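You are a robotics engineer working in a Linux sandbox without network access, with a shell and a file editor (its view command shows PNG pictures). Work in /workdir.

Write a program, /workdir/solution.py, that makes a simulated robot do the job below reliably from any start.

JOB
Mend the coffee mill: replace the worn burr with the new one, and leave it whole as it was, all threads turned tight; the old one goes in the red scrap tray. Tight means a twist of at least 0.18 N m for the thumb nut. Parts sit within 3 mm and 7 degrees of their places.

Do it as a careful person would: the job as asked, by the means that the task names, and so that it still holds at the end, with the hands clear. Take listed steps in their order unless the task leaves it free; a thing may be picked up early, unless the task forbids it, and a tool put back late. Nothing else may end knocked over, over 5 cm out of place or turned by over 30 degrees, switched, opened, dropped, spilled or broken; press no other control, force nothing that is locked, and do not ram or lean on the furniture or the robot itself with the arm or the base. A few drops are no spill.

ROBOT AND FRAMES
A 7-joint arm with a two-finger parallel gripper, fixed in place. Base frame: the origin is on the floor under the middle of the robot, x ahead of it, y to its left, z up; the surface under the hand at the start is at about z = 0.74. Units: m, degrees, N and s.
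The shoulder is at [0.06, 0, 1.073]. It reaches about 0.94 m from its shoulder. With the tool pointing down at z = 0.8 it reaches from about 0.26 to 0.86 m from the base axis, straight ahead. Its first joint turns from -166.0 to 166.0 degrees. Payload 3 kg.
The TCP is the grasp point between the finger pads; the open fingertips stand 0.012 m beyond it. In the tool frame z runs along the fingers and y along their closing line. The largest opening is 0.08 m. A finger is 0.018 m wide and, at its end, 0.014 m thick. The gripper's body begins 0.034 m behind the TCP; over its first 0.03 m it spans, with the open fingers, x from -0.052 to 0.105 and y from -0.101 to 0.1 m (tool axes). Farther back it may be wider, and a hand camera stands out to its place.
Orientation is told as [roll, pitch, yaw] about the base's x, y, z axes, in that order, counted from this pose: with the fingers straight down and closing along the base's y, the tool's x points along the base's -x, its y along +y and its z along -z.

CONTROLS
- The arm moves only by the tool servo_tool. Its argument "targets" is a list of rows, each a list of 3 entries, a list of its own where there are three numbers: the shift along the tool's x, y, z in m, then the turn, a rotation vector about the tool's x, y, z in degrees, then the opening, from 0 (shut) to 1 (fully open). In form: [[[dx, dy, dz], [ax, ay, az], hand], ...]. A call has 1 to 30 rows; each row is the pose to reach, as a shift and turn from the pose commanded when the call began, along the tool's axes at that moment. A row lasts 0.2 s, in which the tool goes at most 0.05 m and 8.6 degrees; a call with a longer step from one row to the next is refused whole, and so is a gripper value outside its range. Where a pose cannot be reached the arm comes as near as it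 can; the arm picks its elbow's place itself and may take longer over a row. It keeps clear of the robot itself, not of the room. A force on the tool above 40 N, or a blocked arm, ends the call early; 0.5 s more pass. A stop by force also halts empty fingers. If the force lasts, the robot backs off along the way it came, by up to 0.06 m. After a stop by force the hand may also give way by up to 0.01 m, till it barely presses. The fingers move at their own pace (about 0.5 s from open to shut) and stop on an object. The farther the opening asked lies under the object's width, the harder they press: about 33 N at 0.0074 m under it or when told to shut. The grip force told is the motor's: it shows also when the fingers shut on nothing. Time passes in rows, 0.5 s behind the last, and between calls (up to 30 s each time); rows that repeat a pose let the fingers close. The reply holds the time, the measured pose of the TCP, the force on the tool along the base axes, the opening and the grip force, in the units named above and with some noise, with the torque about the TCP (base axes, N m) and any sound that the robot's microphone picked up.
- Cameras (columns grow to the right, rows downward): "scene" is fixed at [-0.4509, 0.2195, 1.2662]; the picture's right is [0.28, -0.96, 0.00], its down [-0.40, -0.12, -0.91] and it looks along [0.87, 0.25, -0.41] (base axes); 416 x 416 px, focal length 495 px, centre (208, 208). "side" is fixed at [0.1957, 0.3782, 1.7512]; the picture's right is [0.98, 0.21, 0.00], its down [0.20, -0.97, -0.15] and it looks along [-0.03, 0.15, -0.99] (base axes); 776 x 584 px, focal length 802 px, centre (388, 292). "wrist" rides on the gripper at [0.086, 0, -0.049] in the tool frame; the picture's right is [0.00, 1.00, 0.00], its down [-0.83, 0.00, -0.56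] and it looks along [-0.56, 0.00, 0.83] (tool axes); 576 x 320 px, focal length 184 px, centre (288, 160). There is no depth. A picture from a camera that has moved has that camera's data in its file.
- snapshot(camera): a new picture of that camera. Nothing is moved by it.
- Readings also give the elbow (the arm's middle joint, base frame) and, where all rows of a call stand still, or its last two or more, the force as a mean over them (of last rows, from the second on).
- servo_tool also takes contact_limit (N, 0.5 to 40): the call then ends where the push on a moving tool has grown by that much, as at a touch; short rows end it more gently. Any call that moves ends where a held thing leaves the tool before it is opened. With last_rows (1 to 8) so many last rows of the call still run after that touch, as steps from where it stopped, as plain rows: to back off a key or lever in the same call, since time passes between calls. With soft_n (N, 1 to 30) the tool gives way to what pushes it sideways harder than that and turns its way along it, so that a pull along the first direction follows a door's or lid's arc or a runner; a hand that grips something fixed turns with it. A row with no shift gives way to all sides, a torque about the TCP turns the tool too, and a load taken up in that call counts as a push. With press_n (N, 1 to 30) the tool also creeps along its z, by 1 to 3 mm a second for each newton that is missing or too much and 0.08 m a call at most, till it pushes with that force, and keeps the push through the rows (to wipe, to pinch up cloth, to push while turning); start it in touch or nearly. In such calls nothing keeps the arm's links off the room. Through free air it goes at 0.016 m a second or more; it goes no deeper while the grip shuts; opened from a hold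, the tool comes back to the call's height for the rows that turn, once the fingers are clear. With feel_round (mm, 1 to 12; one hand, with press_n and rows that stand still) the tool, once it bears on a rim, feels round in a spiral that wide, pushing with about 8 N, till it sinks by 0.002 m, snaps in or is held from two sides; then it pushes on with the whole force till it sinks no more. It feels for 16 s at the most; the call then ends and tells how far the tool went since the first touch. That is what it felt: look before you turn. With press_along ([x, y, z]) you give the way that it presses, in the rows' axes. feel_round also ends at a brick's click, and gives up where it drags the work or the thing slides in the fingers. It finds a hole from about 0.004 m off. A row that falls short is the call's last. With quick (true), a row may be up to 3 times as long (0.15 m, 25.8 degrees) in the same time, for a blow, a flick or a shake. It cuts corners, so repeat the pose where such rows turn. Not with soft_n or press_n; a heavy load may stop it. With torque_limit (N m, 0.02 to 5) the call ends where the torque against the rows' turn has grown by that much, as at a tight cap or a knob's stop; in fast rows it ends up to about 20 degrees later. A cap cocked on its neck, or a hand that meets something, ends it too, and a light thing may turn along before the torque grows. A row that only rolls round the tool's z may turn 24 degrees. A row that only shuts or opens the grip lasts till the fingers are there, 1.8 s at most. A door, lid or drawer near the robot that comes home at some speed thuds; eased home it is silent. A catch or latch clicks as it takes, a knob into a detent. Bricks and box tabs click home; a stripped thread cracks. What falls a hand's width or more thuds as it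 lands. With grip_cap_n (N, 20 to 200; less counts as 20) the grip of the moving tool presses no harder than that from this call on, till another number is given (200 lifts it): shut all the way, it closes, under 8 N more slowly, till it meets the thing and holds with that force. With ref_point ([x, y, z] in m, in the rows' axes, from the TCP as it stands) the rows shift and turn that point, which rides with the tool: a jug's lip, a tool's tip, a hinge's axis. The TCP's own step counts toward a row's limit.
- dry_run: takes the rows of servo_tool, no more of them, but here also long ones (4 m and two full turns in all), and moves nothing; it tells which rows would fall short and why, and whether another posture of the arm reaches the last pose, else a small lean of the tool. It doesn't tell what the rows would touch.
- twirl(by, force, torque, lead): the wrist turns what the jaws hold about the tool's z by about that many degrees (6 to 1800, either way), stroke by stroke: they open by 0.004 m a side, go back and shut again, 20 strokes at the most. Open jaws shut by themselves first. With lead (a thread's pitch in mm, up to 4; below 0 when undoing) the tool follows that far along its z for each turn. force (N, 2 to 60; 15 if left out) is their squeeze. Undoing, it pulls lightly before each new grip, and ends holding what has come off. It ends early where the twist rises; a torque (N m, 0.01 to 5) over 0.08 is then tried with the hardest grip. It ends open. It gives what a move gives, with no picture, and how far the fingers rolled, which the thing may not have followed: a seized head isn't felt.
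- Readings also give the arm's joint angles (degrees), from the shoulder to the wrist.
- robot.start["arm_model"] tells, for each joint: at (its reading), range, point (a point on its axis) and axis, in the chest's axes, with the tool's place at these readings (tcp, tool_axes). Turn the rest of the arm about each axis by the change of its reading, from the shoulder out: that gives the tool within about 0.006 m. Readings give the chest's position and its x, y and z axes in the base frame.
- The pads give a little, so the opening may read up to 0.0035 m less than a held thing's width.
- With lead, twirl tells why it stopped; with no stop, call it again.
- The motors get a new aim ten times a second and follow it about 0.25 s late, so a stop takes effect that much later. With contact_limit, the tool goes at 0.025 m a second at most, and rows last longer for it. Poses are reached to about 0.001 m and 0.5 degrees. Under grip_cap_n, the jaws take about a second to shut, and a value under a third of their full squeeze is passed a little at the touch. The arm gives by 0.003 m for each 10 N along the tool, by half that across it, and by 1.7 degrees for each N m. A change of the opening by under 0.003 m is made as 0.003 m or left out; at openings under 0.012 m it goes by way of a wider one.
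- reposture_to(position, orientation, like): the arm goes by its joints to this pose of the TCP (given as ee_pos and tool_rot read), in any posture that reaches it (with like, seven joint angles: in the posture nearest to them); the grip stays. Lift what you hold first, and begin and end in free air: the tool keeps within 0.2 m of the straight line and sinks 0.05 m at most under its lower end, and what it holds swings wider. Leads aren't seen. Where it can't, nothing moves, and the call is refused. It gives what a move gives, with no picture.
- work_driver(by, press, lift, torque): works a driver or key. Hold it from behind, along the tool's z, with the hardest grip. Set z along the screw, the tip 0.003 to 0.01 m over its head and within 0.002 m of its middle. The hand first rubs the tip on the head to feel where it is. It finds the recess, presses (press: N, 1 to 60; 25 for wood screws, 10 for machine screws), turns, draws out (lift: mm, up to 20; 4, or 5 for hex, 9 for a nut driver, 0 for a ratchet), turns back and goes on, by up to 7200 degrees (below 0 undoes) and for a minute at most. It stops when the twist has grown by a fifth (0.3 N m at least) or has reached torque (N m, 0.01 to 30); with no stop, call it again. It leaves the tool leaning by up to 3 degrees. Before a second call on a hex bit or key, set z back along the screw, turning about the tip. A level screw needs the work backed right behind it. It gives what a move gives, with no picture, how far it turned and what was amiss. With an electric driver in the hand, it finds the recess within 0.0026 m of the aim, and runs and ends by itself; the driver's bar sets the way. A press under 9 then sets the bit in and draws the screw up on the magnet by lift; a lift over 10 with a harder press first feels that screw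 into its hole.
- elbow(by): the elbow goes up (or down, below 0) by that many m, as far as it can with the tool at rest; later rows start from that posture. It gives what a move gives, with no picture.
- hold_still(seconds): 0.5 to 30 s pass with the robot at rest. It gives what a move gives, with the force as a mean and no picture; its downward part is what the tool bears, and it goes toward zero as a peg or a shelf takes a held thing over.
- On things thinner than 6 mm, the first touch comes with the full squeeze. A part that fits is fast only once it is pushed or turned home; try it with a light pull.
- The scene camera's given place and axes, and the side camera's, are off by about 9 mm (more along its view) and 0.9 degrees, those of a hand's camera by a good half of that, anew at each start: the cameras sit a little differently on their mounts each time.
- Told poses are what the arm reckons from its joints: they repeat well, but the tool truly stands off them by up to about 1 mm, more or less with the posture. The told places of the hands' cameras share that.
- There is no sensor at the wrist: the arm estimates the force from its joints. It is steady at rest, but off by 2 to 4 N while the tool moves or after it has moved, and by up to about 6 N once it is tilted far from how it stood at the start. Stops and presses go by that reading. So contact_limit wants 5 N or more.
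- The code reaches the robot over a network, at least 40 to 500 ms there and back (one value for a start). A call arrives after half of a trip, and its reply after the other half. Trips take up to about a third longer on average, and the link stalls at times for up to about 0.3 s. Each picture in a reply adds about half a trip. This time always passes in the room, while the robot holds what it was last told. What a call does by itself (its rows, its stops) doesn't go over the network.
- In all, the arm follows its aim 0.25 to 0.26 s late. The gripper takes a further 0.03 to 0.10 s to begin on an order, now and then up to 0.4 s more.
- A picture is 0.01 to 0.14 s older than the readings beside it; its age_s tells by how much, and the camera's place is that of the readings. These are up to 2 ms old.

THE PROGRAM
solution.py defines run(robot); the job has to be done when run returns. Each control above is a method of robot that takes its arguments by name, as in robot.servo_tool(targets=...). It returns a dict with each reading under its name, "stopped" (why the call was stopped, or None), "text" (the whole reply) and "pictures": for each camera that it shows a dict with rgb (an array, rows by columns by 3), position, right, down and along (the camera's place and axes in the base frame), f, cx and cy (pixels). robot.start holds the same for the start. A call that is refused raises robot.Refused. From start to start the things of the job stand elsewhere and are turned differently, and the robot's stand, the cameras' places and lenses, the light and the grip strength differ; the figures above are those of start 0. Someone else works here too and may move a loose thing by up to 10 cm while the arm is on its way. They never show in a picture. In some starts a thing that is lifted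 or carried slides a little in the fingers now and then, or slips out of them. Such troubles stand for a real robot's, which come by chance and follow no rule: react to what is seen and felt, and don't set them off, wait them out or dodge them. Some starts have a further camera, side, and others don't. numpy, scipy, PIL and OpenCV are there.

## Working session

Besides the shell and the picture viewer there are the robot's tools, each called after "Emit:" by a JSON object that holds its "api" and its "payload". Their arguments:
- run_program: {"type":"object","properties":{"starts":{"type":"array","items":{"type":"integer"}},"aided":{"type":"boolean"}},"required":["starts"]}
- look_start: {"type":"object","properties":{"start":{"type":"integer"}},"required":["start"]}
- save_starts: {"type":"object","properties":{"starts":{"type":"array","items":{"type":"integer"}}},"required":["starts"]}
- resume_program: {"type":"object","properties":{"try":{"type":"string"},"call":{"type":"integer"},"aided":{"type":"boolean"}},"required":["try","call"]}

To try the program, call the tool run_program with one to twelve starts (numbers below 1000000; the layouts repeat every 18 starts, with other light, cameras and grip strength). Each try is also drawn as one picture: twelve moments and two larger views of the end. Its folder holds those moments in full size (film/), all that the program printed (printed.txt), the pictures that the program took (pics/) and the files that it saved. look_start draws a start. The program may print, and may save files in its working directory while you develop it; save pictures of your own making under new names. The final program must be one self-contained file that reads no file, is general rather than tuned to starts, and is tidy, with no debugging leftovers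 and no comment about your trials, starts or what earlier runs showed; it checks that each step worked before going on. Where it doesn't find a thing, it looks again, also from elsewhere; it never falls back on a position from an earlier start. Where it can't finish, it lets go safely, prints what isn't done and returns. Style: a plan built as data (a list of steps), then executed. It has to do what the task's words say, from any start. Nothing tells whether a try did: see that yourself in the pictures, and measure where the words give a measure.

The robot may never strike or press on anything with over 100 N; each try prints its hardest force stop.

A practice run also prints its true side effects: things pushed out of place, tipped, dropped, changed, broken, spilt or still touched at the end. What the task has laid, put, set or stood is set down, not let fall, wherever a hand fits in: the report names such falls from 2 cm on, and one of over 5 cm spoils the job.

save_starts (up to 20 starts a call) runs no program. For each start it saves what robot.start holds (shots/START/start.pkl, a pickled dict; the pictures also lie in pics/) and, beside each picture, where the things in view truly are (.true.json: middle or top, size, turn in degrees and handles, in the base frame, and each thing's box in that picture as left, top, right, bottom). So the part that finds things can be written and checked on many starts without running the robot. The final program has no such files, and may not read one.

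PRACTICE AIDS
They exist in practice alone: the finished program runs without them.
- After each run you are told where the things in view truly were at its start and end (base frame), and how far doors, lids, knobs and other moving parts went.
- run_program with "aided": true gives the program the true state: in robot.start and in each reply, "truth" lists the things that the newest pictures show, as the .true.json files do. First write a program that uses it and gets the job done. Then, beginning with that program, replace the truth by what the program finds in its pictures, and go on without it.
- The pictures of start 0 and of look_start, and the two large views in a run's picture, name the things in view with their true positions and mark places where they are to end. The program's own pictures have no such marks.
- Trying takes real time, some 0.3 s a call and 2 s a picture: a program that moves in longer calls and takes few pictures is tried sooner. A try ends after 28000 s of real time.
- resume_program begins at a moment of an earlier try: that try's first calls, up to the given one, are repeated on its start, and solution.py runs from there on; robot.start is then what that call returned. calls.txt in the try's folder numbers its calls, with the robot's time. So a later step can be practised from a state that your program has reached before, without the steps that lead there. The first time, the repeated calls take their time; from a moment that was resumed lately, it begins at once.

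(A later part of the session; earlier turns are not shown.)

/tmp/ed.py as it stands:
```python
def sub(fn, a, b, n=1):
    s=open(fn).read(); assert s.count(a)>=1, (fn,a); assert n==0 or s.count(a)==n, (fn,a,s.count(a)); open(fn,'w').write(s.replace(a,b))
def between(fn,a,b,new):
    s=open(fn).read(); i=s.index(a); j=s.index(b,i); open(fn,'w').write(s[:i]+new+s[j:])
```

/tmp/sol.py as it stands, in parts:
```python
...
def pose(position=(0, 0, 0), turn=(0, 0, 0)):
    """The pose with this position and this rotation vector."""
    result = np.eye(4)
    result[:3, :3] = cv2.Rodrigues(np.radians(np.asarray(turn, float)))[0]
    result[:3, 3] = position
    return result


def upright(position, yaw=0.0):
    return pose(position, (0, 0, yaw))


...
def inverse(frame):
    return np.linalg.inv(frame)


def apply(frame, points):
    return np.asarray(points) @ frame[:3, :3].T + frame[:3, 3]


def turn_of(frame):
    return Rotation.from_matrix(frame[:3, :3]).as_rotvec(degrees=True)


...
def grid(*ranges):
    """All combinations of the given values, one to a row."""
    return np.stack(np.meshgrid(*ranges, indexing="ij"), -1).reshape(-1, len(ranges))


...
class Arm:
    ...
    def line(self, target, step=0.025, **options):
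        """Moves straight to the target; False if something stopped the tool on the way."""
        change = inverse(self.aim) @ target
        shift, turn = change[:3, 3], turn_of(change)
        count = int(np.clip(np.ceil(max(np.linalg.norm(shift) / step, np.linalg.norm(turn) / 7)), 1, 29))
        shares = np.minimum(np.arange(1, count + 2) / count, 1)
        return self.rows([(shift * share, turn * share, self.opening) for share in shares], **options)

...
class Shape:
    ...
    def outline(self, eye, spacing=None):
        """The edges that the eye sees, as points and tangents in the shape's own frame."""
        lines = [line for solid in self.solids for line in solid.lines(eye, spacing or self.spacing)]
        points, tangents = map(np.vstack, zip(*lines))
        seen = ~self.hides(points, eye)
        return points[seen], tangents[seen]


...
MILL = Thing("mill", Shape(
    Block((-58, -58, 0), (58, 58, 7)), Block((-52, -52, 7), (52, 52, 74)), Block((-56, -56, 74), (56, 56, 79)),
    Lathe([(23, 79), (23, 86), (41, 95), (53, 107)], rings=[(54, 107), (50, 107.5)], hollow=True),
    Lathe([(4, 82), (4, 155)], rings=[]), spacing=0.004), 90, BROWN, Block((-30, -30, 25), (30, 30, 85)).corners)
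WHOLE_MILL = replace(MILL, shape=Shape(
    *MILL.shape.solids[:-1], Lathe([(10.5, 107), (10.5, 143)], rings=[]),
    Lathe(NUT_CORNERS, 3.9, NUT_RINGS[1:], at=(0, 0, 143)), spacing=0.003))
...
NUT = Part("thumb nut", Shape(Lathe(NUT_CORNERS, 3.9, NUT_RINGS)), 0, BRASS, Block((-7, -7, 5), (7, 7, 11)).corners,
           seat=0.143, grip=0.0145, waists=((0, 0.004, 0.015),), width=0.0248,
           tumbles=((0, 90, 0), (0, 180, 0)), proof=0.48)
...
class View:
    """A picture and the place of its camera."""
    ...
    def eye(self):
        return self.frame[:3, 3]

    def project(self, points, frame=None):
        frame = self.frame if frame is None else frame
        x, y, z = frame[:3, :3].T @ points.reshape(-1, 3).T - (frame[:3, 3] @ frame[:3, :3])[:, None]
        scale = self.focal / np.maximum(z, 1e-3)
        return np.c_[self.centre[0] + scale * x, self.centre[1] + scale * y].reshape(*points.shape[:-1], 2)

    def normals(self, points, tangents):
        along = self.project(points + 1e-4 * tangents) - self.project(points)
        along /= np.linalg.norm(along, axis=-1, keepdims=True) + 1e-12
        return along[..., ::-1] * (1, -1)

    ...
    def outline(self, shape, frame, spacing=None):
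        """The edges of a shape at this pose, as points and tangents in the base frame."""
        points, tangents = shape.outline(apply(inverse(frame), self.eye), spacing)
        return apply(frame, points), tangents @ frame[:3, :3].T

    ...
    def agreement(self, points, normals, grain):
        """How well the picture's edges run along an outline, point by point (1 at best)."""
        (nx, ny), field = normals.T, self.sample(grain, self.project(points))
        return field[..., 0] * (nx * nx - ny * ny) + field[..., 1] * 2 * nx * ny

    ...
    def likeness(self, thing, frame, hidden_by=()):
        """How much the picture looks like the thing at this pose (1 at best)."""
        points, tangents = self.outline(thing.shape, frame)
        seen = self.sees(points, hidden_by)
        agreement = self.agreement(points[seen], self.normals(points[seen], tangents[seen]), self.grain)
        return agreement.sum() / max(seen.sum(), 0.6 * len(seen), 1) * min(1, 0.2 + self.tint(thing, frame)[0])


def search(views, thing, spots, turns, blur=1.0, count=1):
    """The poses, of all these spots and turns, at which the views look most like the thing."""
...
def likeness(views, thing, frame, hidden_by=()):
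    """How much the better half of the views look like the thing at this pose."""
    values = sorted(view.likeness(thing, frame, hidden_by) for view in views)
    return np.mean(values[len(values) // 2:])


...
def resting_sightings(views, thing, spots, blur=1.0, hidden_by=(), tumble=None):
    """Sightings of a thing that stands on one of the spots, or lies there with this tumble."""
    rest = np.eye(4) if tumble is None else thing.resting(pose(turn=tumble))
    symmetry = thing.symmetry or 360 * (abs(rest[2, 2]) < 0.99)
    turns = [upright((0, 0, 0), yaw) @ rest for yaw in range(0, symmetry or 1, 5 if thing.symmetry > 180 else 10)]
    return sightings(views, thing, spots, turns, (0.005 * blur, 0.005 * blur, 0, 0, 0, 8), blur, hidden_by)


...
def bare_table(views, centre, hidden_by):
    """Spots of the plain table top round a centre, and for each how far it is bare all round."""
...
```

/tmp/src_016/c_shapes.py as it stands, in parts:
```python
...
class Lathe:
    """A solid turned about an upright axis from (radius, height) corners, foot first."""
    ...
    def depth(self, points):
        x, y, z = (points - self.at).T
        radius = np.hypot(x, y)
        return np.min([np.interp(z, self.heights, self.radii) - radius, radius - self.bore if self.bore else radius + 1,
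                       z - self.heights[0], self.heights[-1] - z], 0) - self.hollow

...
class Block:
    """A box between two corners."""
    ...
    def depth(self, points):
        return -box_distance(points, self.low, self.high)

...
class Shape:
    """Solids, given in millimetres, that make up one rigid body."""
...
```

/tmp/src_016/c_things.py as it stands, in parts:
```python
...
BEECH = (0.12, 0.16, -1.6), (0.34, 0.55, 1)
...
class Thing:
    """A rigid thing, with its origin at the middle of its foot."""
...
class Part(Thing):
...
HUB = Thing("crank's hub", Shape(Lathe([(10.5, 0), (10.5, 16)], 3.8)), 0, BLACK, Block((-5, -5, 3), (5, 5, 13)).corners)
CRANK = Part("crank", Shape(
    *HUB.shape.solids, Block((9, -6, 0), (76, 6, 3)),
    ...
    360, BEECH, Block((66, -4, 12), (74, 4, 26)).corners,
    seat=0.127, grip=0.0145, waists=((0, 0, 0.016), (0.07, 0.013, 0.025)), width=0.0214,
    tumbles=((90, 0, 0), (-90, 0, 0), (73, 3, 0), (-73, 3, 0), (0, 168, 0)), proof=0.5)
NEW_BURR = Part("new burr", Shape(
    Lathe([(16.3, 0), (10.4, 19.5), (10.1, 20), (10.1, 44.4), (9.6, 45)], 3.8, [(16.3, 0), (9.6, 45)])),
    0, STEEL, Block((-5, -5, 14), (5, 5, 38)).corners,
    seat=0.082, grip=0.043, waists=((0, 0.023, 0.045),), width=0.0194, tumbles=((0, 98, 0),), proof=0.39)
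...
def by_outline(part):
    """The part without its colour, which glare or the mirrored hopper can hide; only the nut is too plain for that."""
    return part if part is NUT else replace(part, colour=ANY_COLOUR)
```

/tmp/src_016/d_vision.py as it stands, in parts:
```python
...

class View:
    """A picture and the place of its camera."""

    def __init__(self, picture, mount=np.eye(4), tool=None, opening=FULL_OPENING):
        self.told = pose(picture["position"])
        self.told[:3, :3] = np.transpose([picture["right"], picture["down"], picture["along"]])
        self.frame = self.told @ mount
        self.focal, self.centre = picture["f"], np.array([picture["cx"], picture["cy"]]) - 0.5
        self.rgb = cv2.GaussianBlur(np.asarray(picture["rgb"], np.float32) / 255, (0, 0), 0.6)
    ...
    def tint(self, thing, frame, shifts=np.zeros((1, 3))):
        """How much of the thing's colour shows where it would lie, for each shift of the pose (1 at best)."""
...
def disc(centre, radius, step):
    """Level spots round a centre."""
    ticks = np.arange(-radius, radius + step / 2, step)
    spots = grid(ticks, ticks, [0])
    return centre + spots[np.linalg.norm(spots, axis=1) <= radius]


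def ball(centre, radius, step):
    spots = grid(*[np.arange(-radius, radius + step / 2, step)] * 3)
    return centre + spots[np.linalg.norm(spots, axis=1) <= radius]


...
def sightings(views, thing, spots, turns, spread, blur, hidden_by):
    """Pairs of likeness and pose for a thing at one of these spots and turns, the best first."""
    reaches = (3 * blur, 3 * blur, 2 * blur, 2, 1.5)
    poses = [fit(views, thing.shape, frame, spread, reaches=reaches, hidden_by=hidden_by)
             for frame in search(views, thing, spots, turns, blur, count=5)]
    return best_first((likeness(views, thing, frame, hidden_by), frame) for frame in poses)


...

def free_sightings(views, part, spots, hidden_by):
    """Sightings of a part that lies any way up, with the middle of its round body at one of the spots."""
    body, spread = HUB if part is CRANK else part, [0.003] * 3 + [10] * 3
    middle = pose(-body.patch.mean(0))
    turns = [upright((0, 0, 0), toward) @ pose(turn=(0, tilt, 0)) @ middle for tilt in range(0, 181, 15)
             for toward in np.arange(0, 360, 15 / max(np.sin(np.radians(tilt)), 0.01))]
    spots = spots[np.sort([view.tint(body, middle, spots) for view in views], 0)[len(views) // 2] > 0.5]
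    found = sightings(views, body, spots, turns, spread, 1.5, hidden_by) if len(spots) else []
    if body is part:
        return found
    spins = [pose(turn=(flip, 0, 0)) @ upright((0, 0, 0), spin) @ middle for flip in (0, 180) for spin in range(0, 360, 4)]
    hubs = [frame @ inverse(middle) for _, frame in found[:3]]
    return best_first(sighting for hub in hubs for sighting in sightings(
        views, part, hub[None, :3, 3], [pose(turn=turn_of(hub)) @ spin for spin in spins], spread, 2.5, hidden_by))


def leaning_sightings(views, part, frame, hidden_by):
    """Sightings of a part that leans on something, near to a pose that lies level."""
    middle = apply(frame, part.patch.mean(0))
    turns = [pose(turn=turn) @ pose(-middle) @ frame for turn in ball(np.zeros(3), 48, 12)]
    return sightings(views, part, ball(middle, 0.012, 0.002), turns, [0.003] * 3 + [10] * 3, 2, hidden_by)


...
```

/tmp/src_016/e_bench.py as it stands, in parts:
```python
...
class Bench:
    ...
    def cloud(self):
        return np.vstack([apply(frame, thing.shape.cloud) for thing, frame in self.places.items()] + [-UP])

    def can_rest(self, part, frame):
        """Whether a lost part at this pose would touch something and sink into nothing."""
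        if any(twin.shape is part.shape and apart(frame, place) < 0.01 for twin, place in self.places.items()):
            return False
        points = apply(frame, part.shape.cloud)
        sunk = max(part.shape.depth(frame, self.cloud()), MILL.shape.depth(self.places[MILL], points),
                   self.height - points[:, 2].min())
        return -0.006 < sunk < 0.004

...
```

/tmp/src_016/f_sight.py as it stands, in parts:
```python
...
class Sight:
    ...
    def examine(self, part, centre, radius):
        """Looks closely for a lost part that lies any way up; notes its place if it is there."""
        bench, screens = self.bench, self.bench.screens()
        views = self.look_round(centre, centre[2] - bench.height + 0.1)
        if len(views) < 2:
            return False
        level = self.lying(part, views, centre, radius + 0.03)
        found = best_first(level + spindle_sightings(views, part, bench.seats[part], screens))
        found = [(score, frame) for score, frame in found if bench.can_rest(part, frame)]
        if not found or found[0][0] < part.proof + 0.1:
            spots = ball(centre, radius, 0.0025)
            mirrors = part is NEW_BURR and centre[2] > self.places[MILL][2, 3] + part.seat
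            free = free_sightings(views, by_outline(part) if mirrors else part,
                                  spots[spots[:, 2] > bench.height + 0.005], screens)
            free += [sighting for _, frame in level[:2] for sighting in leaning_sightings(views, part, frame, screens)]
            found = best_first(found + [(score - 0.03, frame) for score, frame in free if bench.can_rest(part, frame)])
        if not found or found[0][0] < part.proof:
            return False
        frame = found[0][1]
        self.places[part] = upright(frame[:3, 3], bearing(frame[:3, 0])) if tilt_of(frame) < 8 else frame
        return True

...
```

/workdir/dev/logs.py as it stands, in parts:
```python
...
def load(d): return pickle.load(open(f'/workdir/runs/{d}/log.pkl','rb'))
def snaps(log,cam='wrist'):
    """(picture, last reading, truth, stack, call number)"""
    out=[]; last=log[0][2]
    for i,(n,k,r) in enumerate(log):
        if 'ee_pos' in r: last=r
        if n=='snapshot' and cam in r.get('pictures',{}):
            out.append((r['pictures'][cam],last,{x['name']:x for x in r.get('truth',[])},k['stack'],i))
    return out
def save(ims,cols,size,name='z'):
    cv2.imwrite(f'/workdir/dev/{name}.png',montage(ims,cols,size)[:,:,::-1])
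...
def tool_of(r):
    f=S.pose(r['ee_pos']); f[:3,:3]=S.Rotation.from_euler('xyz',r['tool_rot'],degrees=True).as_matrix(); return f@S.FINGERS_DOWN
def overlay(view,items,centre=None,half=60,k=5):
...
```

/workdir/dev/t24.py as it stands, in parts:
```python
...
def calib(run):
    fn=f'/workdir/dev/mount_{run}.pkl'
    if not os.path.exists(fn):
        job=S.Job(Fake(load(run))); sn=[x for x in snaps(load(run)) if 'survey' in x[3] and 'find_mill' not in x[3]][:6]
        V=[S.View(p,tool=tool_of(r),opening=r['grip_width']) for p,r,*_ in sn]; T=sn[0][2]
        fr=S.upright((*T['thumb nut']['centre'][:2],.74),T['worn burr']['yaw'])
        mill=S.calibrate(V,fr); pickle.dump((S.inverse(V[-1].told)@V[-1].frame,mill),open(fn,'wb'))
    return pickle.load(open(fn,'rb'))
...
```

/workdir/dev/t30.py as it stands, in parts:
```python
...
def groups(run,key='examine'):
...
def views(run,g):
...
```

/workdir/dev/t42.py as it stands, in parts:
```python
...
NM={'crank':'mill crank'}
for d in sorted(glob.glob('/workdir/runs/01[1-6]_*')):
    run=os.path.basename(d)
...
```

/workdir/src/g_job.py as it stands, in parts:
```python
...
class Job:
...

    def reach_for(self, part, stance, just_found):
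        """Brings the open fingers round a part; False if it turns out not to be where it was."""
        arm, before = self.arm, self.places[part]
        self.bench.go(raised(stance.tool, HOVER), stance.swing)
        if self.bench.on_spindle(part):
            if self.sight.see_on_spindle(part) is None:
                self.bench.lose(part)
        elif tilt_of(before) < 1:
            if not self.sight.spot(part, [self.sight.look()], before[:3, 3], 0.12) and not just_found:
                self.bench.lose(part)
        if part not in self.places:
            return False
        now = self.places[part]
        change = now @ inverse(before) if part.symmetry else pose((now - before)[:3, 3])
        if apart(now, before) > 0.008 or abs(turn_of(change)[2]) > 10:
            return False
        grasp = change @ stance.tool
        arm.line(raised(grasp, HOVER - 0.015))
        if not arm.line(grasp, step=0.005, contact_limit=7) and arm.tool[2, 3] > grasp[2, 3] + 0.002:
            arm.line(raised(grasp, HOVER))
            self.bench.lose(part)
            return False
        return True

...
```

```bash
cd /workdir; cat dev/t24.py | head -60; cat dev/t33.py | head -60; cat src/c_shapes.py
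```

```text
from holds import *
from replay import Fake, Done
def calib(run):
    fn=f'/workdir/dev/mount_{run}.pkl'
    if not os.path.exists(fn):
        job=S.Job(Fake(load(run))); sn=[x for x in snaps(load(run)) if 'survey' in x[3] and 'find_mill' not in x[3]][:6]
        V=[S.View(p,tool=tool_of(r),opening=r['grip_width']) for p,r,*_ in sn]; T=sn[0][2]
        fr=S.upright((*T['thumb nut']['centre'][:2],.74),T['worn burr']['yaw'])
        mill=S.calibrate(V,fr); pickle.dump((S.inverse(V[-1].told)@V[-1].frame,mill),open(fn,'wb'))
    return pickle.load(open(fn,'rb'))
if __name__=='__main__':
    ims=[]
    for run in sys.argv[1:]:
        mount,mill=calib(run); sn=[x for x in snaps(load(run)) if 'survey' in x[3]]
        sn=sn[:4]+(sn[-3:] if len(sn)>9 else [])
        for p,r,T,st,i in sn:
            v=S.View(p,mount,tool_of(r),r['grip_width']); 
            if 'new burr' not in T: continue
            f=true_frame(T['new burr']); f[2,3]=.74
            f=S.fit([v],S.NEW_BURR.shape,f,(.001,.001,0,0,0,0))
            ims.append((f'{run[9:]} {i} {v.likeness(S.NEW_BURR,f):.2f} t{v.tint(S.NEW_BURR,f)[0]:.2f}',overlay(v,[],S.apply(f,(0,0,.02)),32,4)))
    save(ims,7,(220,220))
"""offline examine on logged views"""
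from t30 import *
import time,re
def job_for(run,T,part):
    mount,mill=calib(run); job=S.Job(Fake(load(run))); P=job.places; P[S.MILL]=mill
    job.bench.seats={p:S.raised(mill,p.seat) for p in (S.NUT,S.CRANK,S.WORN_BURR,S.NEW_BURR)}
    allT={}
    for n,k,r in load(run):
        for x in r.get('truth') or []:
            if x['name']=='scrap': allT['scrap']=x
    x=T.get('scrap') or allT['scrap']; P[S.TRAY]=S.upright((*x['top'][:2],.74),x['yaw'])
    for n,p in N.items():
        if p is not part and n in T and T[n]['tilt']<3: P[p]=true_frame(T[n])
    return job
_bf=S.best_first; last=[[]]
def bf(s):
    r=_bf(s); last[0]=r; return r
S.best_first=bf
def test(run,name,only=None):
    part=N[name]
    for g in groups(run):
        if only and g[0][4] not in only: continue
        T={}
        for x in g: T.update(x[2])
        c=np.mean([x[1]['ee_pos'] for x in g],0)-(0,0,.1); x=T.get(name)
        job=job_for(run,T,part); V=views(run,g); job.sight.look_round=lambda *a:V
        t=time.time(); ok=job.sight.examine(part,c,.06 if c[2]>.82 else .025)
        f=job.places.get(part); mid=(part.shape.cloud.min(0)+part.shape.cloud.max(0))/2
        print(run,g[0][4],ok,[(round(float(a),2),round(S.tilt_of(f))) for a,f in last[0][:3]],f is not None and np.round(S.apply(f,mid),3),x and (x['centre'],x['tilt'],'d %.3f'%np.linalg.norm(c[:2]-x['centre'][:2])),'%.0fs'%(time.time()-t),flush=True)
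if __name__=='__main__': test(sys.argv[1],sys.argv[2],[int(a) for a in sys.argv[3:]])


# ------------------------------------------------------------------------------ shapes

def segment(a, b, spacing):
    """Points and tangents along a straight edge."""
    length = np.sqrt((b - a) @ (b - a))
    count = int(round(length / spacing))
    shares = (np.arange(count)[:, None] + 0.5) / max(count, 1)
    return a + shares * (b - a), np.broadcast_to((b - a) / length, (count, 3))


def passage(points, rays, low, high):
    """How far along each ray it enters and leaves a box."""
    near, far = ((corner - points) / np.where(rays == 0, 1e-9, rays) for corner in (low, high))
    return np.maximum(np.minimum(near, far).max(1), 0), np.maximum(near, far).min(1)


class Lathe:
    """A solid turned about an upright axis from (radius, height) corners, foot first."""

    def __init__(self, corners, bore=0.0, rings=None, at=(0, 0, 0), hollow=False):
        self.radii, self.heights = np.transpose(corners) / 1000
        self.bore, self.at, self.hollow = bore / 1000, np.divide(at, 1000), hollow
        ends = [(bore, corners[0][1]), (bore, corners[-1][1])] if bore else []
        self.rings = np.divide(list(corners if rings is None else rings) + ends, 1000)

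    def blocks(self, points, rays):
        widest, points = self.radii.max(), points - self.at
        enter, leave = passage(points, rays, (-widest, -widest, self.heights[0]), (widest, widest, self.heights[-1]))
        blocked = leave > enter + 5e-4
        along = np.linspace(enter[blocked], leave[blocked], 16)[1:-1]
        x, y, z = points[blocked].T[:, None] + rays[blocked].T[:, None] * along
        radius = np.hypot(x, y)
        inside = (radius > self.bore) & (radius < np.interp(z, self.heights, self.radii) - 3e-4)
        blocked[blocked] = inside.any(0) & ~(self.hollow & inside.all(0))
        return blocked

    def depth(self, points):
        x, y, z = (points - self.at).T
        radius = np.hypot(x, y)
        return np.min([np.interp(z, self.heights, self.radii) - radius, radius - self.bore if self.bore else radius + 1,
                       z - self.heights[0], self.heights[-1] - z], 0) - self.hollow

    def lines(self, eye, spacing):
        """Points and tangents of its rings, and of its flanks as the eye sees them."""
        for radius, height in self.rings:
            count = int(max(10, 2 * np.pi * radius / spacing))
            out = heading(np.arange(count) * 360 / count)
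            yield self.at + radius * out + height * UP, out[:, [1, 0, 2]] * (-1, 1, 0)
        eye = eye - self.at
        for r0, r1, z0, z1 in zip(self.radii, self.radii[1:], self.heights, self.heights[1:]):
            cosine = (r0 + (r1 - r0) / (z1 - z0) * (eye[2] - z0)) / max(np.hypot(*eye[:2]), 1e-6)
            if abs(cosine) < 1:
                for out in heading(bearing(eye) + np.degrees(np.arccos(cosine)) * np.array([-1, 1])):
                    yield segment(self.at + r0 * out + z0 * UP, self.at + r1 * out + z1 * UP, spacing)

    def surface(self, spacing):
        corners, rings = np.c_[self.radii, self.heights], []
        for a, b in zip(corners, corners[1:]):
            for radius, z in np.linspace(a, b, int(np.linalg.norm(b - a) / spacing) + 2):
                angles = np.linspace(0, 360, int(2 * np.pi * radius / spacing) + 6, endpoint=False)
                rings.append(self.at + radius * heading(angles) + z * UP)
        return np.unique(np.vstack(rings), axis=0)


class Block:
    """A box between two corners."""

    def __init__(self, low, high):
        self.low, self.high = np.divide(low, 1000), np.divide(high, 1000)
        self.corners = box_corners(self.low, self.high)

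    def blocks(self, points, rays):
        enter, leave = passage(points, rays, self.low + 2e-4, self.high - 2e-4)
        return leave > enter

    def depth(self, points):
        return -box_distance(points, self.low, self.high)

    def lines(self, eye, spacing):
        return [segment(self.corners[i], self.corners[i | bit], spacing)
                for i in range(8) for bit in (1, 2, 4) if not i & bit]

    def surface(self, spacing):
        points = grid(*(np.linspace(a, b, int((b - a) / spacing) + 2) for a, b in zip(self.low, self.high)))
        return points[box_distance(points[:, :2], self.low[:2], self.high[:2]) > -1e-4]


class Sheet:
    """A flat piece of card with three or four corners, of whose sides the first few are free edges."""

    def __init__(self, corners, free):
        self.corners, self.free = np.divide(corners, 1000), free
        self.sides = np.roll(self.corners, -1, 0) - self.corners
        self.normal = np.cross(*self.sides[:2])

    def blocks(self, points, rays):
        along = (self.corners[0] - points) @ self.normal / (rays @ self.normal + 1e-15)
        inward = np.cross(self.normal, self.sides)
        inside = (points + along[:, None] * rays) @ inward.T > np.sum(self.corners * inward, 1)
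        return (along > 0.002) & inside.all(1)

    def lines(self, eye, spacing):
        return [segment(corner, corner + side, spacing) for corner, side in zip(self.corners[:self.free], self.sides)]

    def surface(self, spacing):
        a, b, c, d = self.corners[[0, 1, 2, -1]]
        s, t = grid(*(np.linspace(0, 1, int(np.linalg.norm(e) / spacing) + 2) for e in (b - a, d - a))).T[..., None]
        return (a + s * (b - a)) * (1 - t) + (d + s * (c - d)) * t


class Shape:
    """Solids, given in millimetres, that make up one rigid body."""

    def __init__(self, *solids, spacing=0.002):
        self.solids, self.spacing = solids, spacing
        self.cloud = np.vstack([solid.surface(1.5 * spacing) for solid in solids])

    def hides(self, points, eye):
        """Which of the points it hides from the eye."""
        rays = eye - points
        rays /= np.linalg.norm(rays, axis=1, keepdims=True)
        return np.any([solid.blocks(points, rays) for solid in self.solids], 0)

    def depth(self, frame, points):
        """How deep the deepest of the points lies in the shape at this pose; below zero if all are outside."""
        return max(solid.depth(apply(inverse(frame), points)).max() for solid in self.solids)

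    def outline(self, eye, spacing=None):
        """The edges that the eye sees, as points and tangents in the shape's own frame."""
        lines = [line for solid in self.solids for line in solid.lines(eye, spacing or self.spacing)]
        points, tangents = map(np.vstack, zip(*lines))
        seen = ~self.hides(points, eye)
        return points[seen], tangents[seen]
```

```bash
cd /workdir/dev; cat t30.py | head -40; cat replay.py holds.py | head -80; cat > t43.py <<'E'
from t33 import *
ims=[]
for run,name,half in (('016_start49','new burr',70),('016_start56','mill crank',90),('016_start62','thumb nut',30)):
    gs=groups(run); print(run,[g[0][4] for g in gs])
    g=gs[1] if run!='016_start49' else gs[0]
    T={}
    for x in g: T.update(x[2])
    for v in views(run,g):
        ims.append((run,overlay(v,[],T[name]['centre'],half,3)))
save(ims,3,(400,400))
E
python t43.py
```

```text
"""groups of examine views with the truth"""
from t24 import *
def groups(run,key='examine'):
    sn=snaps(load(run)); out=[]
    for x in sn:
        inner=[s for s in x[3] if s in ('examine','scan')]
        if inner and inner[0]==key:
            if out and len(out[-1])<3 and x[4]-out[-1][-1][4]<5: out[-1].append(x)
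            else: out.append([x])
    return out
def views(run,g):
    mount,mill=calib(run); return [S.View(p,mount,tool_of(r),r['grip_width']) for p,r,*_ in g]
if __name__=='__main__':
    for run in ('013_start18','013_start20'):
        for g in groups(run):
            T=g[-1][2]; c=np.mean([x[1]['ee_pos'] for x in g],0); x=T.get('mill crank')
            if x and np.linalg.norm(c[:2]-x['centre'][:2])<.06: print(run,g[0][4],len(g),np.round(c,3),x['centre'],x['tilt'],x['yaw'])
    print(T['mill crank'])
    P=S.CRANK.shape.cloud; com=np.array([.019,0,.007])
    from scipy.spatial import ConvexHull
    H=ConvexHull(P); seen=[]
    for eq,tri in zip(H.equations,H.simplices):
        n=eq[:3]; h=-(n@com+eq[3]); q=com+h*n
        A=P[tri]; w=np.linalg.lstsq(np.vstack([A.T,np.ones(3)]),np.r_[q,1],rcond=None)[0]
        if (w>=0).all(): print('up',np.round(-n,2),'tilt %.0f h %.1f'%(np.degrees(np.arccos(-n[2])),h*1e3))
"""Replays a logged run against the present source, while the calls are of the same kind."""
from logs import *
class Done(Exception): pass
class Fake:
    class Refused(Exception): pass
    def __init__(s,log): s.log=log; s.start=log[0][2]; s.i=0
    def __getattr__(s,name):
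        def call(**k):
            s.i+=1
            if s.i>=len(s.log) or s.log[s.i][0]!=name: raise Done(f'{s.i} {name}')
            return s.log[s.i][2]
        return call
def replay(run,upto=99):
    robot=Fake(load(run)); job=S.Job(robot)
    try:
        for w,a,*args in S.PLAN[:upto]:
            print(w); a(job,*args)
    except (Done,S.Failed,S.Slipped) as e: print('END',repr(e))
    return job
if __name__=='__main__': job=replay(sys.argv[1])
from logs import *
import os
N={'thumb nut':S.NUT,'mill crank':S.CRANK,'new burr':S.NEW_BURR,'worn burr':S.WORN_BURR}
def true_frame(x):
    part=N[x['name']]; c=np.array(x['centre']); yaw=x['yaw']
    f=S.upright(c,yaw); mid=(part.shape.cloud.min(0)+part.shape.cloud.max(0))/2
    return f@S.pose(-mid)
def mount_of(run):
    fn=f'/workdir/dev/mount_{run}.pkl'
    if not os.path.exists(fn):
        from replay import replay
        job=replay(run,1); pickle.dump((job.sight.mount,job.places[S.MILL]),open(fn,'wb'))
    return pickle.load(open(fn,'rb'))
def cases(run):
    log=load(run); mount,mill=mount_of(run)
    for p,last,tr,st,i in snaps(log):
        if 'measure_hold' in st or 'see_hold' in st:
            T=tool_of(last)
            cand=[x for x in tr.values() if x['name'] in N]
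            x=min(cand,key=lambda x:np.linalg.norm(S.apply(true_frame(x),(0,0,N[x['name']].grip))-T[:3,3]))
            yield i,S.View(p,mount,T,last['grip_width']),T,N[x['name']],true_frame(x),x
if __name__=='__main__':
    ims=[]
    for run in sys.argv[1:]:
        for i,v,T,part,f,x in cases(run):
            im=overlay(v,[(part.shape,f)],T[:3,3],60,4); ims.append((f'{i} {v.likeness(part,f):.2f} t{x["tilt"]}',im))
    save(ims,5,(400,400))
016_start49 [146, 161, 178, 195, 212, 229, 246, 263, 280, 297]
016_start56 [123]Traceback (most recent call last):
  File "/workdir/dev/t43.py", line 5, in <module>
    g=gs[1] if run!='016_start49' else gs[0]
      ~~^^^
IndexError: list index out of range
```

```bash
cd /workdir/dev; sed -i "s/g=gs\[1\] if run!='016_start49' else gs\[0\]/g=gs[0]/" t43.py; python t43.py
```

```text
016_start49 [146, 161, 178, 195, 212, 229, 246, 263, 280, 297]
016_start56 [123]
016_start62 [200]
```

View /workdir/dev/z.png

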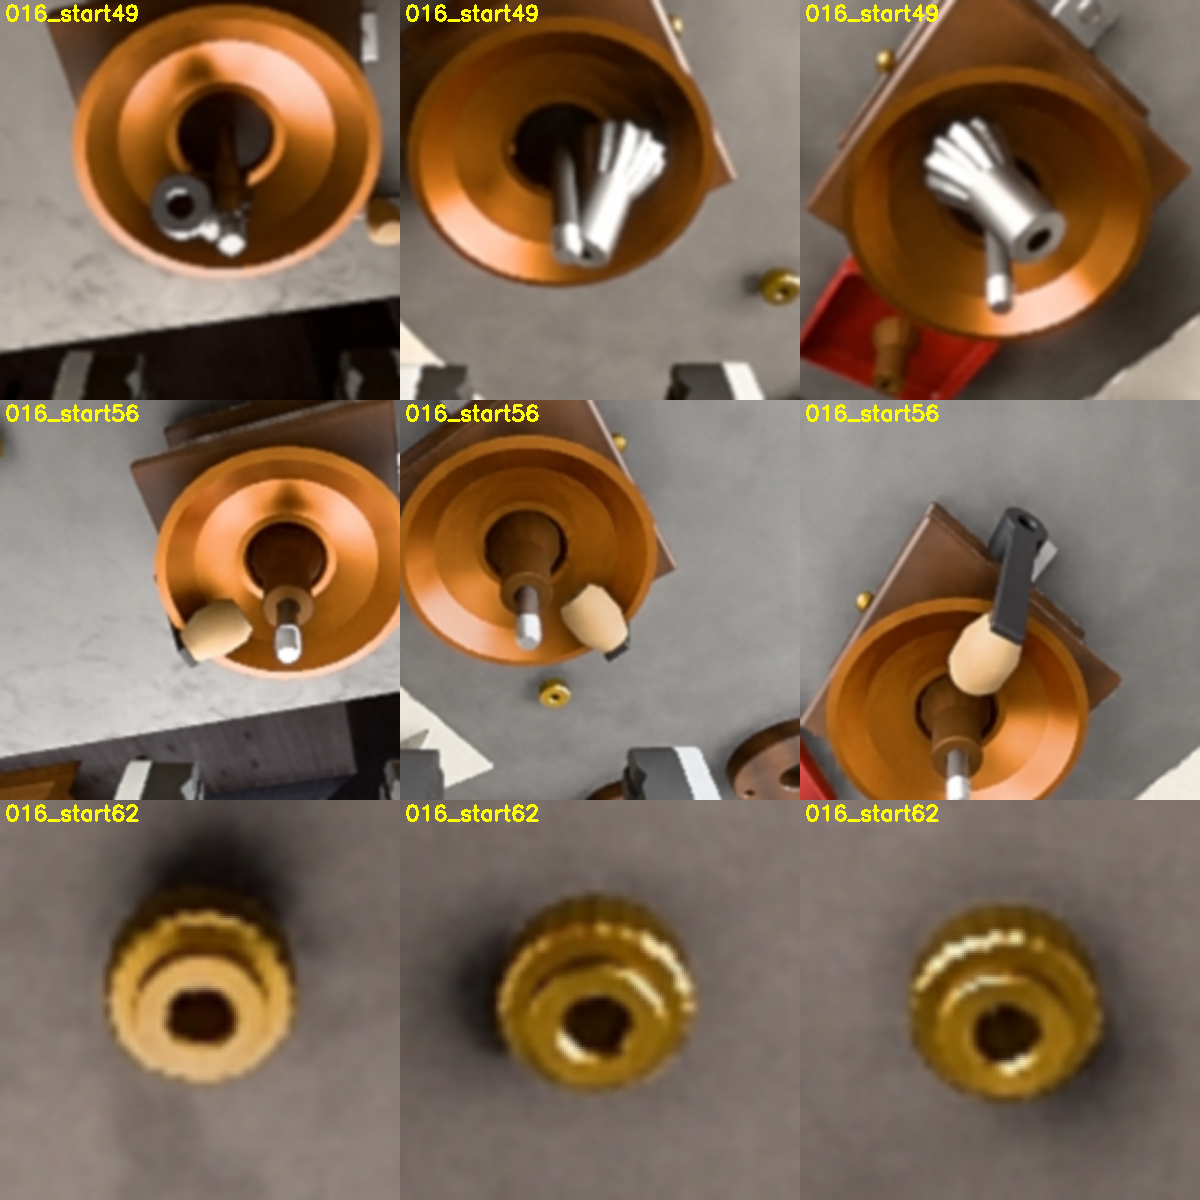

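```bash
cd /workdir/dev; cat > t44.py <<'E'
from t33 import *
def state(run):
    fn=f'/workdir/dev/bare_{run}.pkl'
    if not os.path.exists(fn):
        mount,mill=calib(run); sn=[x for x in snaps(load(run)) if 'survey' in x[3]]
        k=max(i for i,x in enumerate(sn) if 'find_mill' in x[3]); sn=sn[k:k+7]
        V=[S.View(p,mount,tool_of(r),r['grip_width']) for p,r,*_ in sn]
        txt=open(f'/workdir/runs/{run}/printed.txt').read()
        bare,room=S.bare_table(V,mill[:3,3],[(S.WHOLE_MILL.shape,mill)])
        P={}
        for n,t in (('leaflet stand','L'),('scrap tray','T'),('new burr','B')):
            m=re.search(r'spot %s .*?\] \((\S+) (\S+) (\S+) t0 y(\S+)\)'%n,txt)
            if m: P[t]=S.upright([float(m[i]) for i in (1,2,3)],float(m[4]))
        parks=[np.array(m.split(),float) for m in re.findall(r'carry stance [^\[]*\[([^\]]*)\]',txt)[:2]]
        pickle.dump((bare,room,mill,P,parks),open(fn,'wb'))
    return pickle.load(open(fn,'rb'))
RUNS=['016_start%d'%i for i in (54,55,56,57,58,59,60,61,62,53,49)]+['015_start%d'%i for i in (45,46,47,48,50,51,52)]
if __name__=='__main__':
    ims=[]
    for run in RUNS:
        bare,room,mill,P,parks=state(run)
        im=np.zeros((400,400,3),np.uint8); px=lambda p:(200+(np.asarray(p)[...,:2]-mill[:2,3])*(500,-500)).round().astype(int)
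        for u,r in zip(px(bare),room): im[u[1]-1:u[1]+1,u[0]-1:u[0]+1]=int(80+min(r,.12)*1400)
        for t,th,c in (('L',S.LEAFLET,(0,0,255)),('T',S.TRAY,(255,0,0)),('B',S.NEW_BURR,(0,255,255))):
            if t in P:
                for u in px(S.apply(P[t],th.shape.cloud)): cv2.circle(im,tuple(map(int,u)),0,c,-1)
        for u in px(S.apply(mill,S.MILL.shape.cloud)): cv2.circle(im,tuple(map(int,u)),0,(160,90,0),-1)
        for p,c in zip(parks,((255,255,0),(0,200,0))): cv2.circle(im,tuple(map(int,px(p))),6,c,-1)
        cv2.line(im,(200,200),tuple(map(int,px((0,0)))),(255,0,255),1)
        ims.append((run,im))
    save(ims,6,(260,260))
E
time python t44.py
```

```text
real	0m47.744s
user	0m52.338s
sys	0m5.893s
```

View /workdir/dev/z.png

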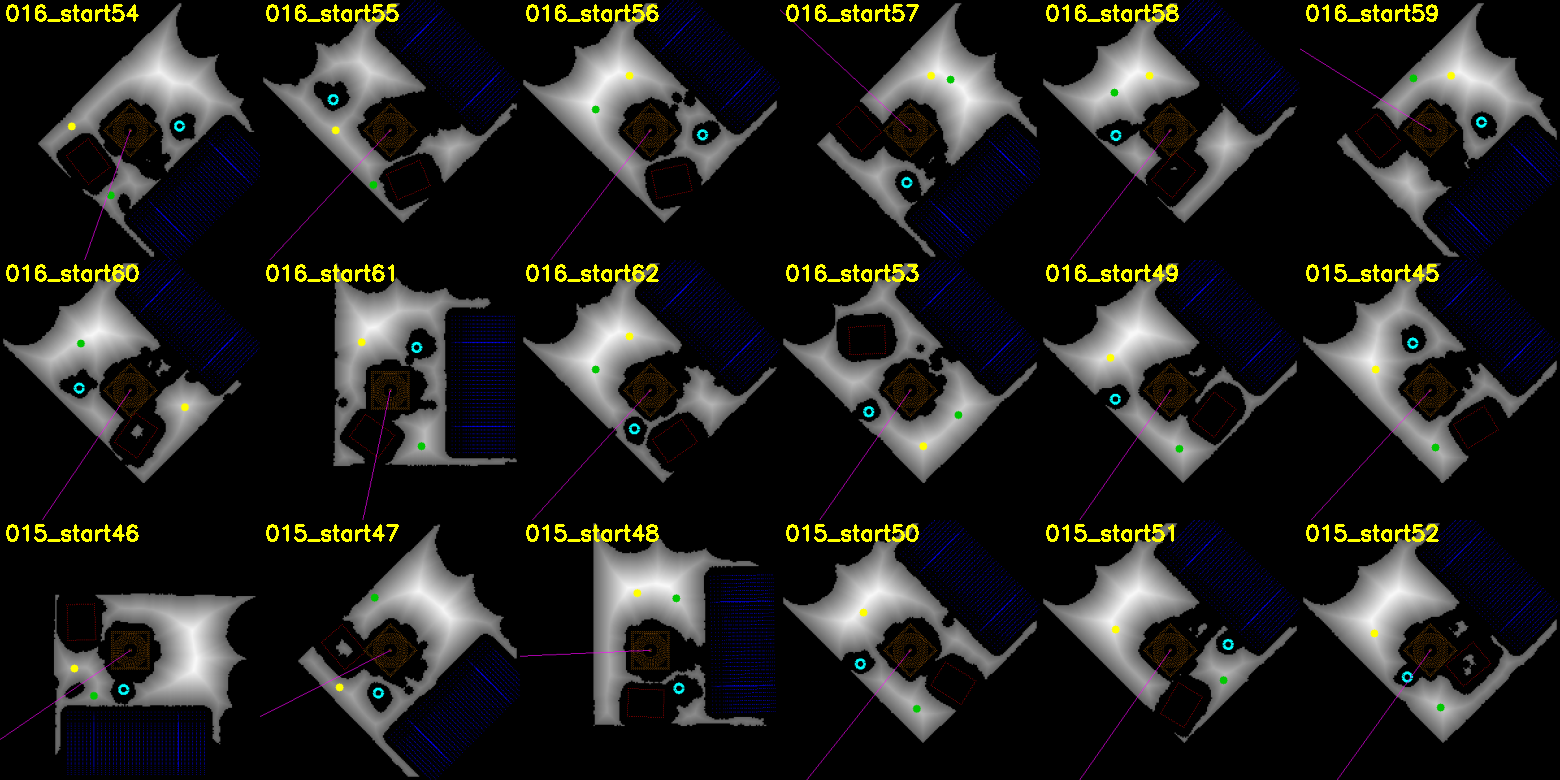

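```bash
cd /workdir/src; cat > /tmp/e2.py <<'E'
import sys; sys.path.insert(0,'/tmp')
from ed import *
between('c_things.py','CRANK = Part("crank"','    seat=0.127','''KNOB = Thing("crank's knob", Shape(Lathe([(7.8, 4), (11.2, 16), (11.1, 22), (8, 31)], rings=[(8, 31)], at=(70, 0, 0))),
             0, BEECH, Block((66, -4, 12), (74, 4, 26)).corners)
CRANK = Part(
    "crank", Shape(*HUB.shape.solids, Block((9, -6, 0), (76, 6, 3)), *KNOB.shape.solids), 360, BEECH, KNOB.patch,
''')
between('d_vision.py','def free_sightings','def leaning_sightings','''def free_sightings(views, thing, spots, hidden_by):
    """Sightings of a round thing that lies any way up, with its middle at one of the spots."""
    middle = pose(-thing.patch.mean(0))
    turns = [upright((0, 0, 0), toward) @ pose(turn=(0, tilt, 0)) @ middle for tilt in range(0, 181, 15)
             for toward in np.arange(0, 360, 15 / max(np.sin(np.radians(tilt)), 0.01))]
    spots = spots[np.sort([view.tint(thing, middle, spots) for view in views], 0)[len(views) // 2] > 0.5]
    return sightings(views, thing, spots, turns, LOOSE, 1.8, hidden_by) if len(spots) else []


def free_crank_sightings(views, spots, hidden_by):
    """Sightings of the crank that lies any way up, with its hub or its knob at one of the spots."""
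    found = []
    for end, count, doubt in ((HUB, 3, 0), (KNOB, 1, 24)):
        middle = end.patch.mean(0)
        turns = [pose(turn=wobble) @ pose(turn=(flip, 0, 0)) @ upright((0, 0, 0), spin) @ pose(-middle)
                 for wobble in disc(np.zeros(3), doubt, 8) for flip, spin in grid((0, 180), range(0, 360, 4))]
        for _, frame in free_sightings(views, end, spots, hidden_by)[:count]:
            found += sightings(views, CRANK, apply(frame, [middle]), [pose(turn=turn_of(frame)) @ turn for turn in turns],
                               LOOSE, 2.5, hidden_by)
    return found


''')
sub('d_vision.py','turns, [0.003] * 3 + [10] * 3, 2, hidden_by)','turns, LOOSE, 2, hidden_by)')
sub('d_vision.py','''class View:''','''LOOSE = [0.003] * 3 + [10] * 3      # how far a fit may shift and turn a part that lies any way up


class View:''')
between('f_sight.py','            spots = ball(centre, radius, 0.0025)','            free += [sighting','''            spots = ball(centre, radius, 0.003)
            spots = spots[(spots[:, 2] > bench.height + 0.005) & (MILL.shape.depths(self.places[MILL], spots) < -0.005)]
            mirrors = part is NEW_BURR and centre[2] > self.places[MILL][2, 3] + part.seat
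            free = (free_crank_sightings(views, spots, screens) if part is CRANK else
                    free_sightings(views, by_outline(part) if mirrors else part, spots, screens))
''')
between('c_shapes.py','    def depth(self, frame, points):','    def outline','''    def depths(self, frame, points):
        """How deep each point lies in the shape at this pose; below zero if it is outside."""
        return np.max([solid.depth(apply(inverse(frame), points)) for solid in self.solids], 0)

''')
sub('e_bench.py','max(part.shape.depth(frame, self.cloud()), MILL.shape.depth(self.places[MILL], points),','max(part.shape.depths(frame, self.cloud()).max(), MILL.shape.depths(self.places[MILL], points).max(),')
E
python /tmp/e2.py; cd ../dev; (python t33.py 016_start56 "mill crank"; python t33.py 014_start41 "mill crank" ) > /tmp/o1 2>&1 & python t33.py 016_start49 "new burr" 146 229; wait; cat /tmp/o1
```

```text
016_start49 146 True [(0.71, 33), (0.34, 0), (0.3, 69)] [0.402 0.603 0.856] ([0.403, 0.603, 0.855], 33, 'd 0.015') 106s
016_start49 229 True [(0.69, 32), (0.33, 98), (0.31, 66)] [0.402 0.602 0.855] ([0.402, 0.602, 0.855], 31, 'd 0.015') 126s
016_start56 123 True [(0.61, 112), (0.15, 2), (0.13, 3)] [0.335 0.519 0.821] ([0.336, 0.519, 0.82], 112, 'd 0.051') 201s
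014_start41 114 True [(0.67, 91), (0.67, 92), (0.15, 4)] [ 0.663 -0.408  0.849] ([0.662, -0.409, 0.85], 91, 'd 0.013') 151s
014_start41 137 True [(0.75, 0), (0.37, 73), (0.31, 73)] [ 0.601 -0.317  0.756] ([0.601, -0.318, 0.755], 0, 'd 0.036') 34s
```

```bash
cd /workdir/dev; diff -rq /tmp/src_016 ../src; cat > t45.py <<'E'
"""upright against flipped nut, on all logged close views"""
from t33 import *
def scores(V,c):
    out=[]
    for tumble in (None,(0,180,0)):
        spots=S.disc(np.r_[c[:2],.74],.012,.001)
        f=S.resting_sightings(V,S.NUT,spots,1,(),tumble)
        out.append(f[0] if f else (0,np.eye(4)))
    return out
COLLAR=S.Thing('c',S.Shape(S.Lathe([(8,0),(8,4)],rings=[(8,0)])),0,S.ANY_COLOUR,S.NUT.patch)
for d in sorted(glob.glob('/workdir/runs/01[1-6]_*')):
    run=os.path.basename(d)
    try: sn=snaps(load(run)); mount,mill=calib(run)
    except Exception as e: continue
    cases=[g for g in groups(run) if 'thumb nut' in g[0][2] and np.linalg.norm(np.mean([x[1]['ee_pos'] for x in g],0)[:2]-g[0][2]['thumb nut']['centre'][:2])<.04 and g[0][2]['thumb nut']['centre'][2]<.76]
    cases+=[[x] for x in sn if 'reach_for' in x[3] and 'thumb nut' in x[2] and np.linalg.norm(np.subtract(x[1]['ee_pos'],x[2]['thumb nut']['centre'])[:2])<.01 and x[2]['thumb nut']['centre'][2]<.76]
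    for g in cases:
        x=g[0][2]['thumb nut']; V=views(run,g); (a,fa),(b,fb)=scores(V,x['centre'])
        print(run,len(g),'tilt',x['tilt'],'up %.2f flip %.2f diff %.2f'%(a,b,b-a),'collar',[round(float(v.likeness(COLLAR,fb)),2) for v in V],flush=True)
E
timeout 560 python t45.py
```

```text
Files /tmp/src_016/c_shapes.py and ../src/c_shapes.py differ
Files /tmp/src_016/c_things.py and ../src/c_things.py differ
Files /tmp/src_016/d_vision.py and ../src/d_vision.py differ
Files /tmp/src_016/e_bench.py and ../src/e_bench.py differ
Files /tmp/src_016/f_sight.py and ../src/f_sight.py differ
011_start16 1 tilt 0 up 0.74 flip 0.63 diff -0.11 collar [0.42]
011_start3 1 tilt 0 up 0.81 flip 0.61 diff -0.21 collar [0.44]
012_start10 3 tilt 0 up 0.75 flip 0.59 diff -0.16 collar [0.37, -0.0, 0.22]
012_start10 1 tilt 0 up 0.77 flip 0.65 diff -0.12 collar [0.49]
012_start2 3 tilt 0 up 0.80 flip 0.63 diff -0.17 collar [0.35, 0.33, -0.02]
012_start2 3 tilt 0 up 0.79 flip 0.65 diff -0.15 collar [0.35, 0.46, 0.04]
012_start2 1 tilt 0 up 0.82 flip 0.67 diff -0.15 collar [0.54]
012_start4 3 tilt 0 up 0.83 flip 0.57 diff -0.25 collar [0.3, 0.42, 0.0]
013_start19 1 tilt 0 up 0.76 flip 0.63 diff -0.14 collar [0.36]
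013_start20 1 tilt 0 up 0.65 flip 0.55 diff -0.09 collar [0.41]
013_start21 1 tilt 0 up 0.82 flip 0.68 diff -0.14 collar [0.5]
013_start22 3 tilt 0 up 0.77 flip 0.61 diff -0.16 collar [0.46, 0.47, 0.08]
013_start22 1 tilt 0 up 0.80 flip 0.68 diff -0.12 collar [0.53]
013_start23 1 tilt 0 up 0.75 flip 0.58 diff -0.18 collar [0.5]
013_start24 1 tilt 0 up 0.82 flip 0.73 diff -0.09 collar [0.56]
013_start25 1 tilt 0 up 0.70 flip 0.55 diff -0.14 collar [0.48]
013_start26 1 tilt 0 up 0.75 flip 0.65 diff -0.11 collar [0.37]
013_start27 1 tilt 0 up 0.53 flip 0.27 diff -0.26 collar [0.37]
013_start29 1 tilt 0 up 0.89 flip 0.61 diff -0.28 collar [0.44]
014_start30 1 tilt 0 up 0.81 flip 0.65 diff -0.16 collar [0.5]
014_start31 1 tilt 0 up 0.82 flip 0.66 diff -0.15 collar [0.38]
014_start32 1 tilt 0 up 0.75 flip 0.60 diff -0.16 collar [0.49]
014_start33 1 tilt 0 up 0.70 flip 0.55 diff -0.15 collar [0.49]
014_start34 1 tilt 0 up 0.83 flip 0.60 diff -0.23 collar [0.49]
014_start35 1 tilt 0 up 0.83 flip 0.71 diff -0.12 collar [0.47]
014_start37 1 tilt 0 up 0.80 flip 0.62 diff -0.18 collar [0.45]
014_start38 1 tilt 0 up 0.78 flip 0.65 diff -0.13 collar [0.4]
014_start39 1 tilt 0 up 0.87 flip 0.62 diff -0.25 collar [0.08]
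014_start39 1 tilt 0 up 0.76 flip 0.62 diff -0.14 collar [0.48]
014_start41 1 tilt 0 up 0.79 flip 0.63 diff -0.16 collar [0.5]
015_start36 1 tilt 0 up 0.80 flip 0.67 diff -0.13 collar [0.51]
015_start43 1 tilt 0 up 0.79 flip 0.62 diff -0.16 collar [0.52]
015_start44 1 tilt 0 up 0.75 flip 0.54 diff -0.21 collar [0.5]
015_start45 1 tilt 0 up 0.55 flip 0.35 diff -0.20 collar [0.38]
015_start46 1 tilt 0 up 0.81 flip 0.62 diff -0.19 collar [0.46]
015_start47 1 tilt 0 up 0.77 flip 0.62 diff -0.14 collar [0.43]
015_start48 1 tilt 0 up 0.75 flip 0.61 diff -0.14 collar [0.47]
015_start50 1 tilt 0 up 0.80 flip 0.64 diff -0.16 collar [0.52]
015_start51 1 tilt 0 up 0.80 flip 0.65 diff -0.15 collar [0.5]
015_start52 1 tilt 0 up 0.73 flip 0.58 diff -0.14 collar [0.46]
016_start42 3 tilt 0 up 0.83 flip 0.59 diff -0.25 collar [-0.01, -0.05, 0.16]
016_start42 1 tilt 0 up 0.86 flip 0.61 diff -0.24 collar [0.04]
016_start42 1 tilt 0 up 0.83 flip 0.61 diff -0.22 collar [0.52]
016_start42 1 tilt 0 up 0.79 flip 0.61 diff -0.18 collar [0.46]
016_start53 1 tilt 0 up 0.80 flip 0.65 diff -0.15 collar [0.43]
016_start54 1 tilt 0 up 0.64 flip 0.61 diff -0.04 collar [0.43]
016_start57 1 tilt 0 up 0.81 flip 0.61 diff -0.20 collar [0.48]
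016_start58 1 tilt 0 up 0.78 flip 0.63 diff -0.14 collar [0.48]
016_start59 1 tilt 0 up 0.71 flip 0.60 diff -0.11 collar [0.58]
016_start60 1 tilt 0 up 0.74 flip 0.61 diff -0.13 collar [0.44]
016_start61 1 tilt 0 up 0.78 flip 0.63 diff -0.15 collar [0.48]
016_start62 3 tilt 180 up 0.75 flip 0.68 diff -0.07 collar [0.42, 0.58, 0.62]
016_start62 1 tilt 0 up 0.79 flip 0.56 diff -0.23 collar [0.33]
016_start62 1 tilt 180 up 0.71 flip 0.66 diff -0.05 collar [0.68]
```

```bash
cd /workdir/dev; cat > t46.py <<'E'
from t33 import *
ims=[]
for run,tumble in (('016_start62',(0,180,0)),('016_start42',None)):
    g=groups(run)[0]; V=views(run,g); c=g[0][2]['thumb nut']['centre']
    f=S.resting_sightings(V,S.NUT,S.disc(np.r_[c[:2],.74],.012,.001),1,(),tumble)[0][1]
    for v in V:
        im=overlay(v,[],S.apply(f,(0,0,.0075)),22,10)
        u0=(v.project(S.apply(f,(0,0,.0075)))-22).round()
        p,t=v.outline(S.NUT.shape,f,.001); a=v.agreement(p,v.normals(p,t),v.grain)
        for u,q in zip((v.project(p)-u0+.5)*10,a): cv2.circle(im,(int(u[0]),int(u[1])),2,(0,255,0) if q>.5 else (255,0,0),-1)
        ims.append((run+' %.2f'%v.likeness(S.NUT,f),im))
save(ims,3,(400,400))
E
python t46.py
```

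```text
(no output)
```

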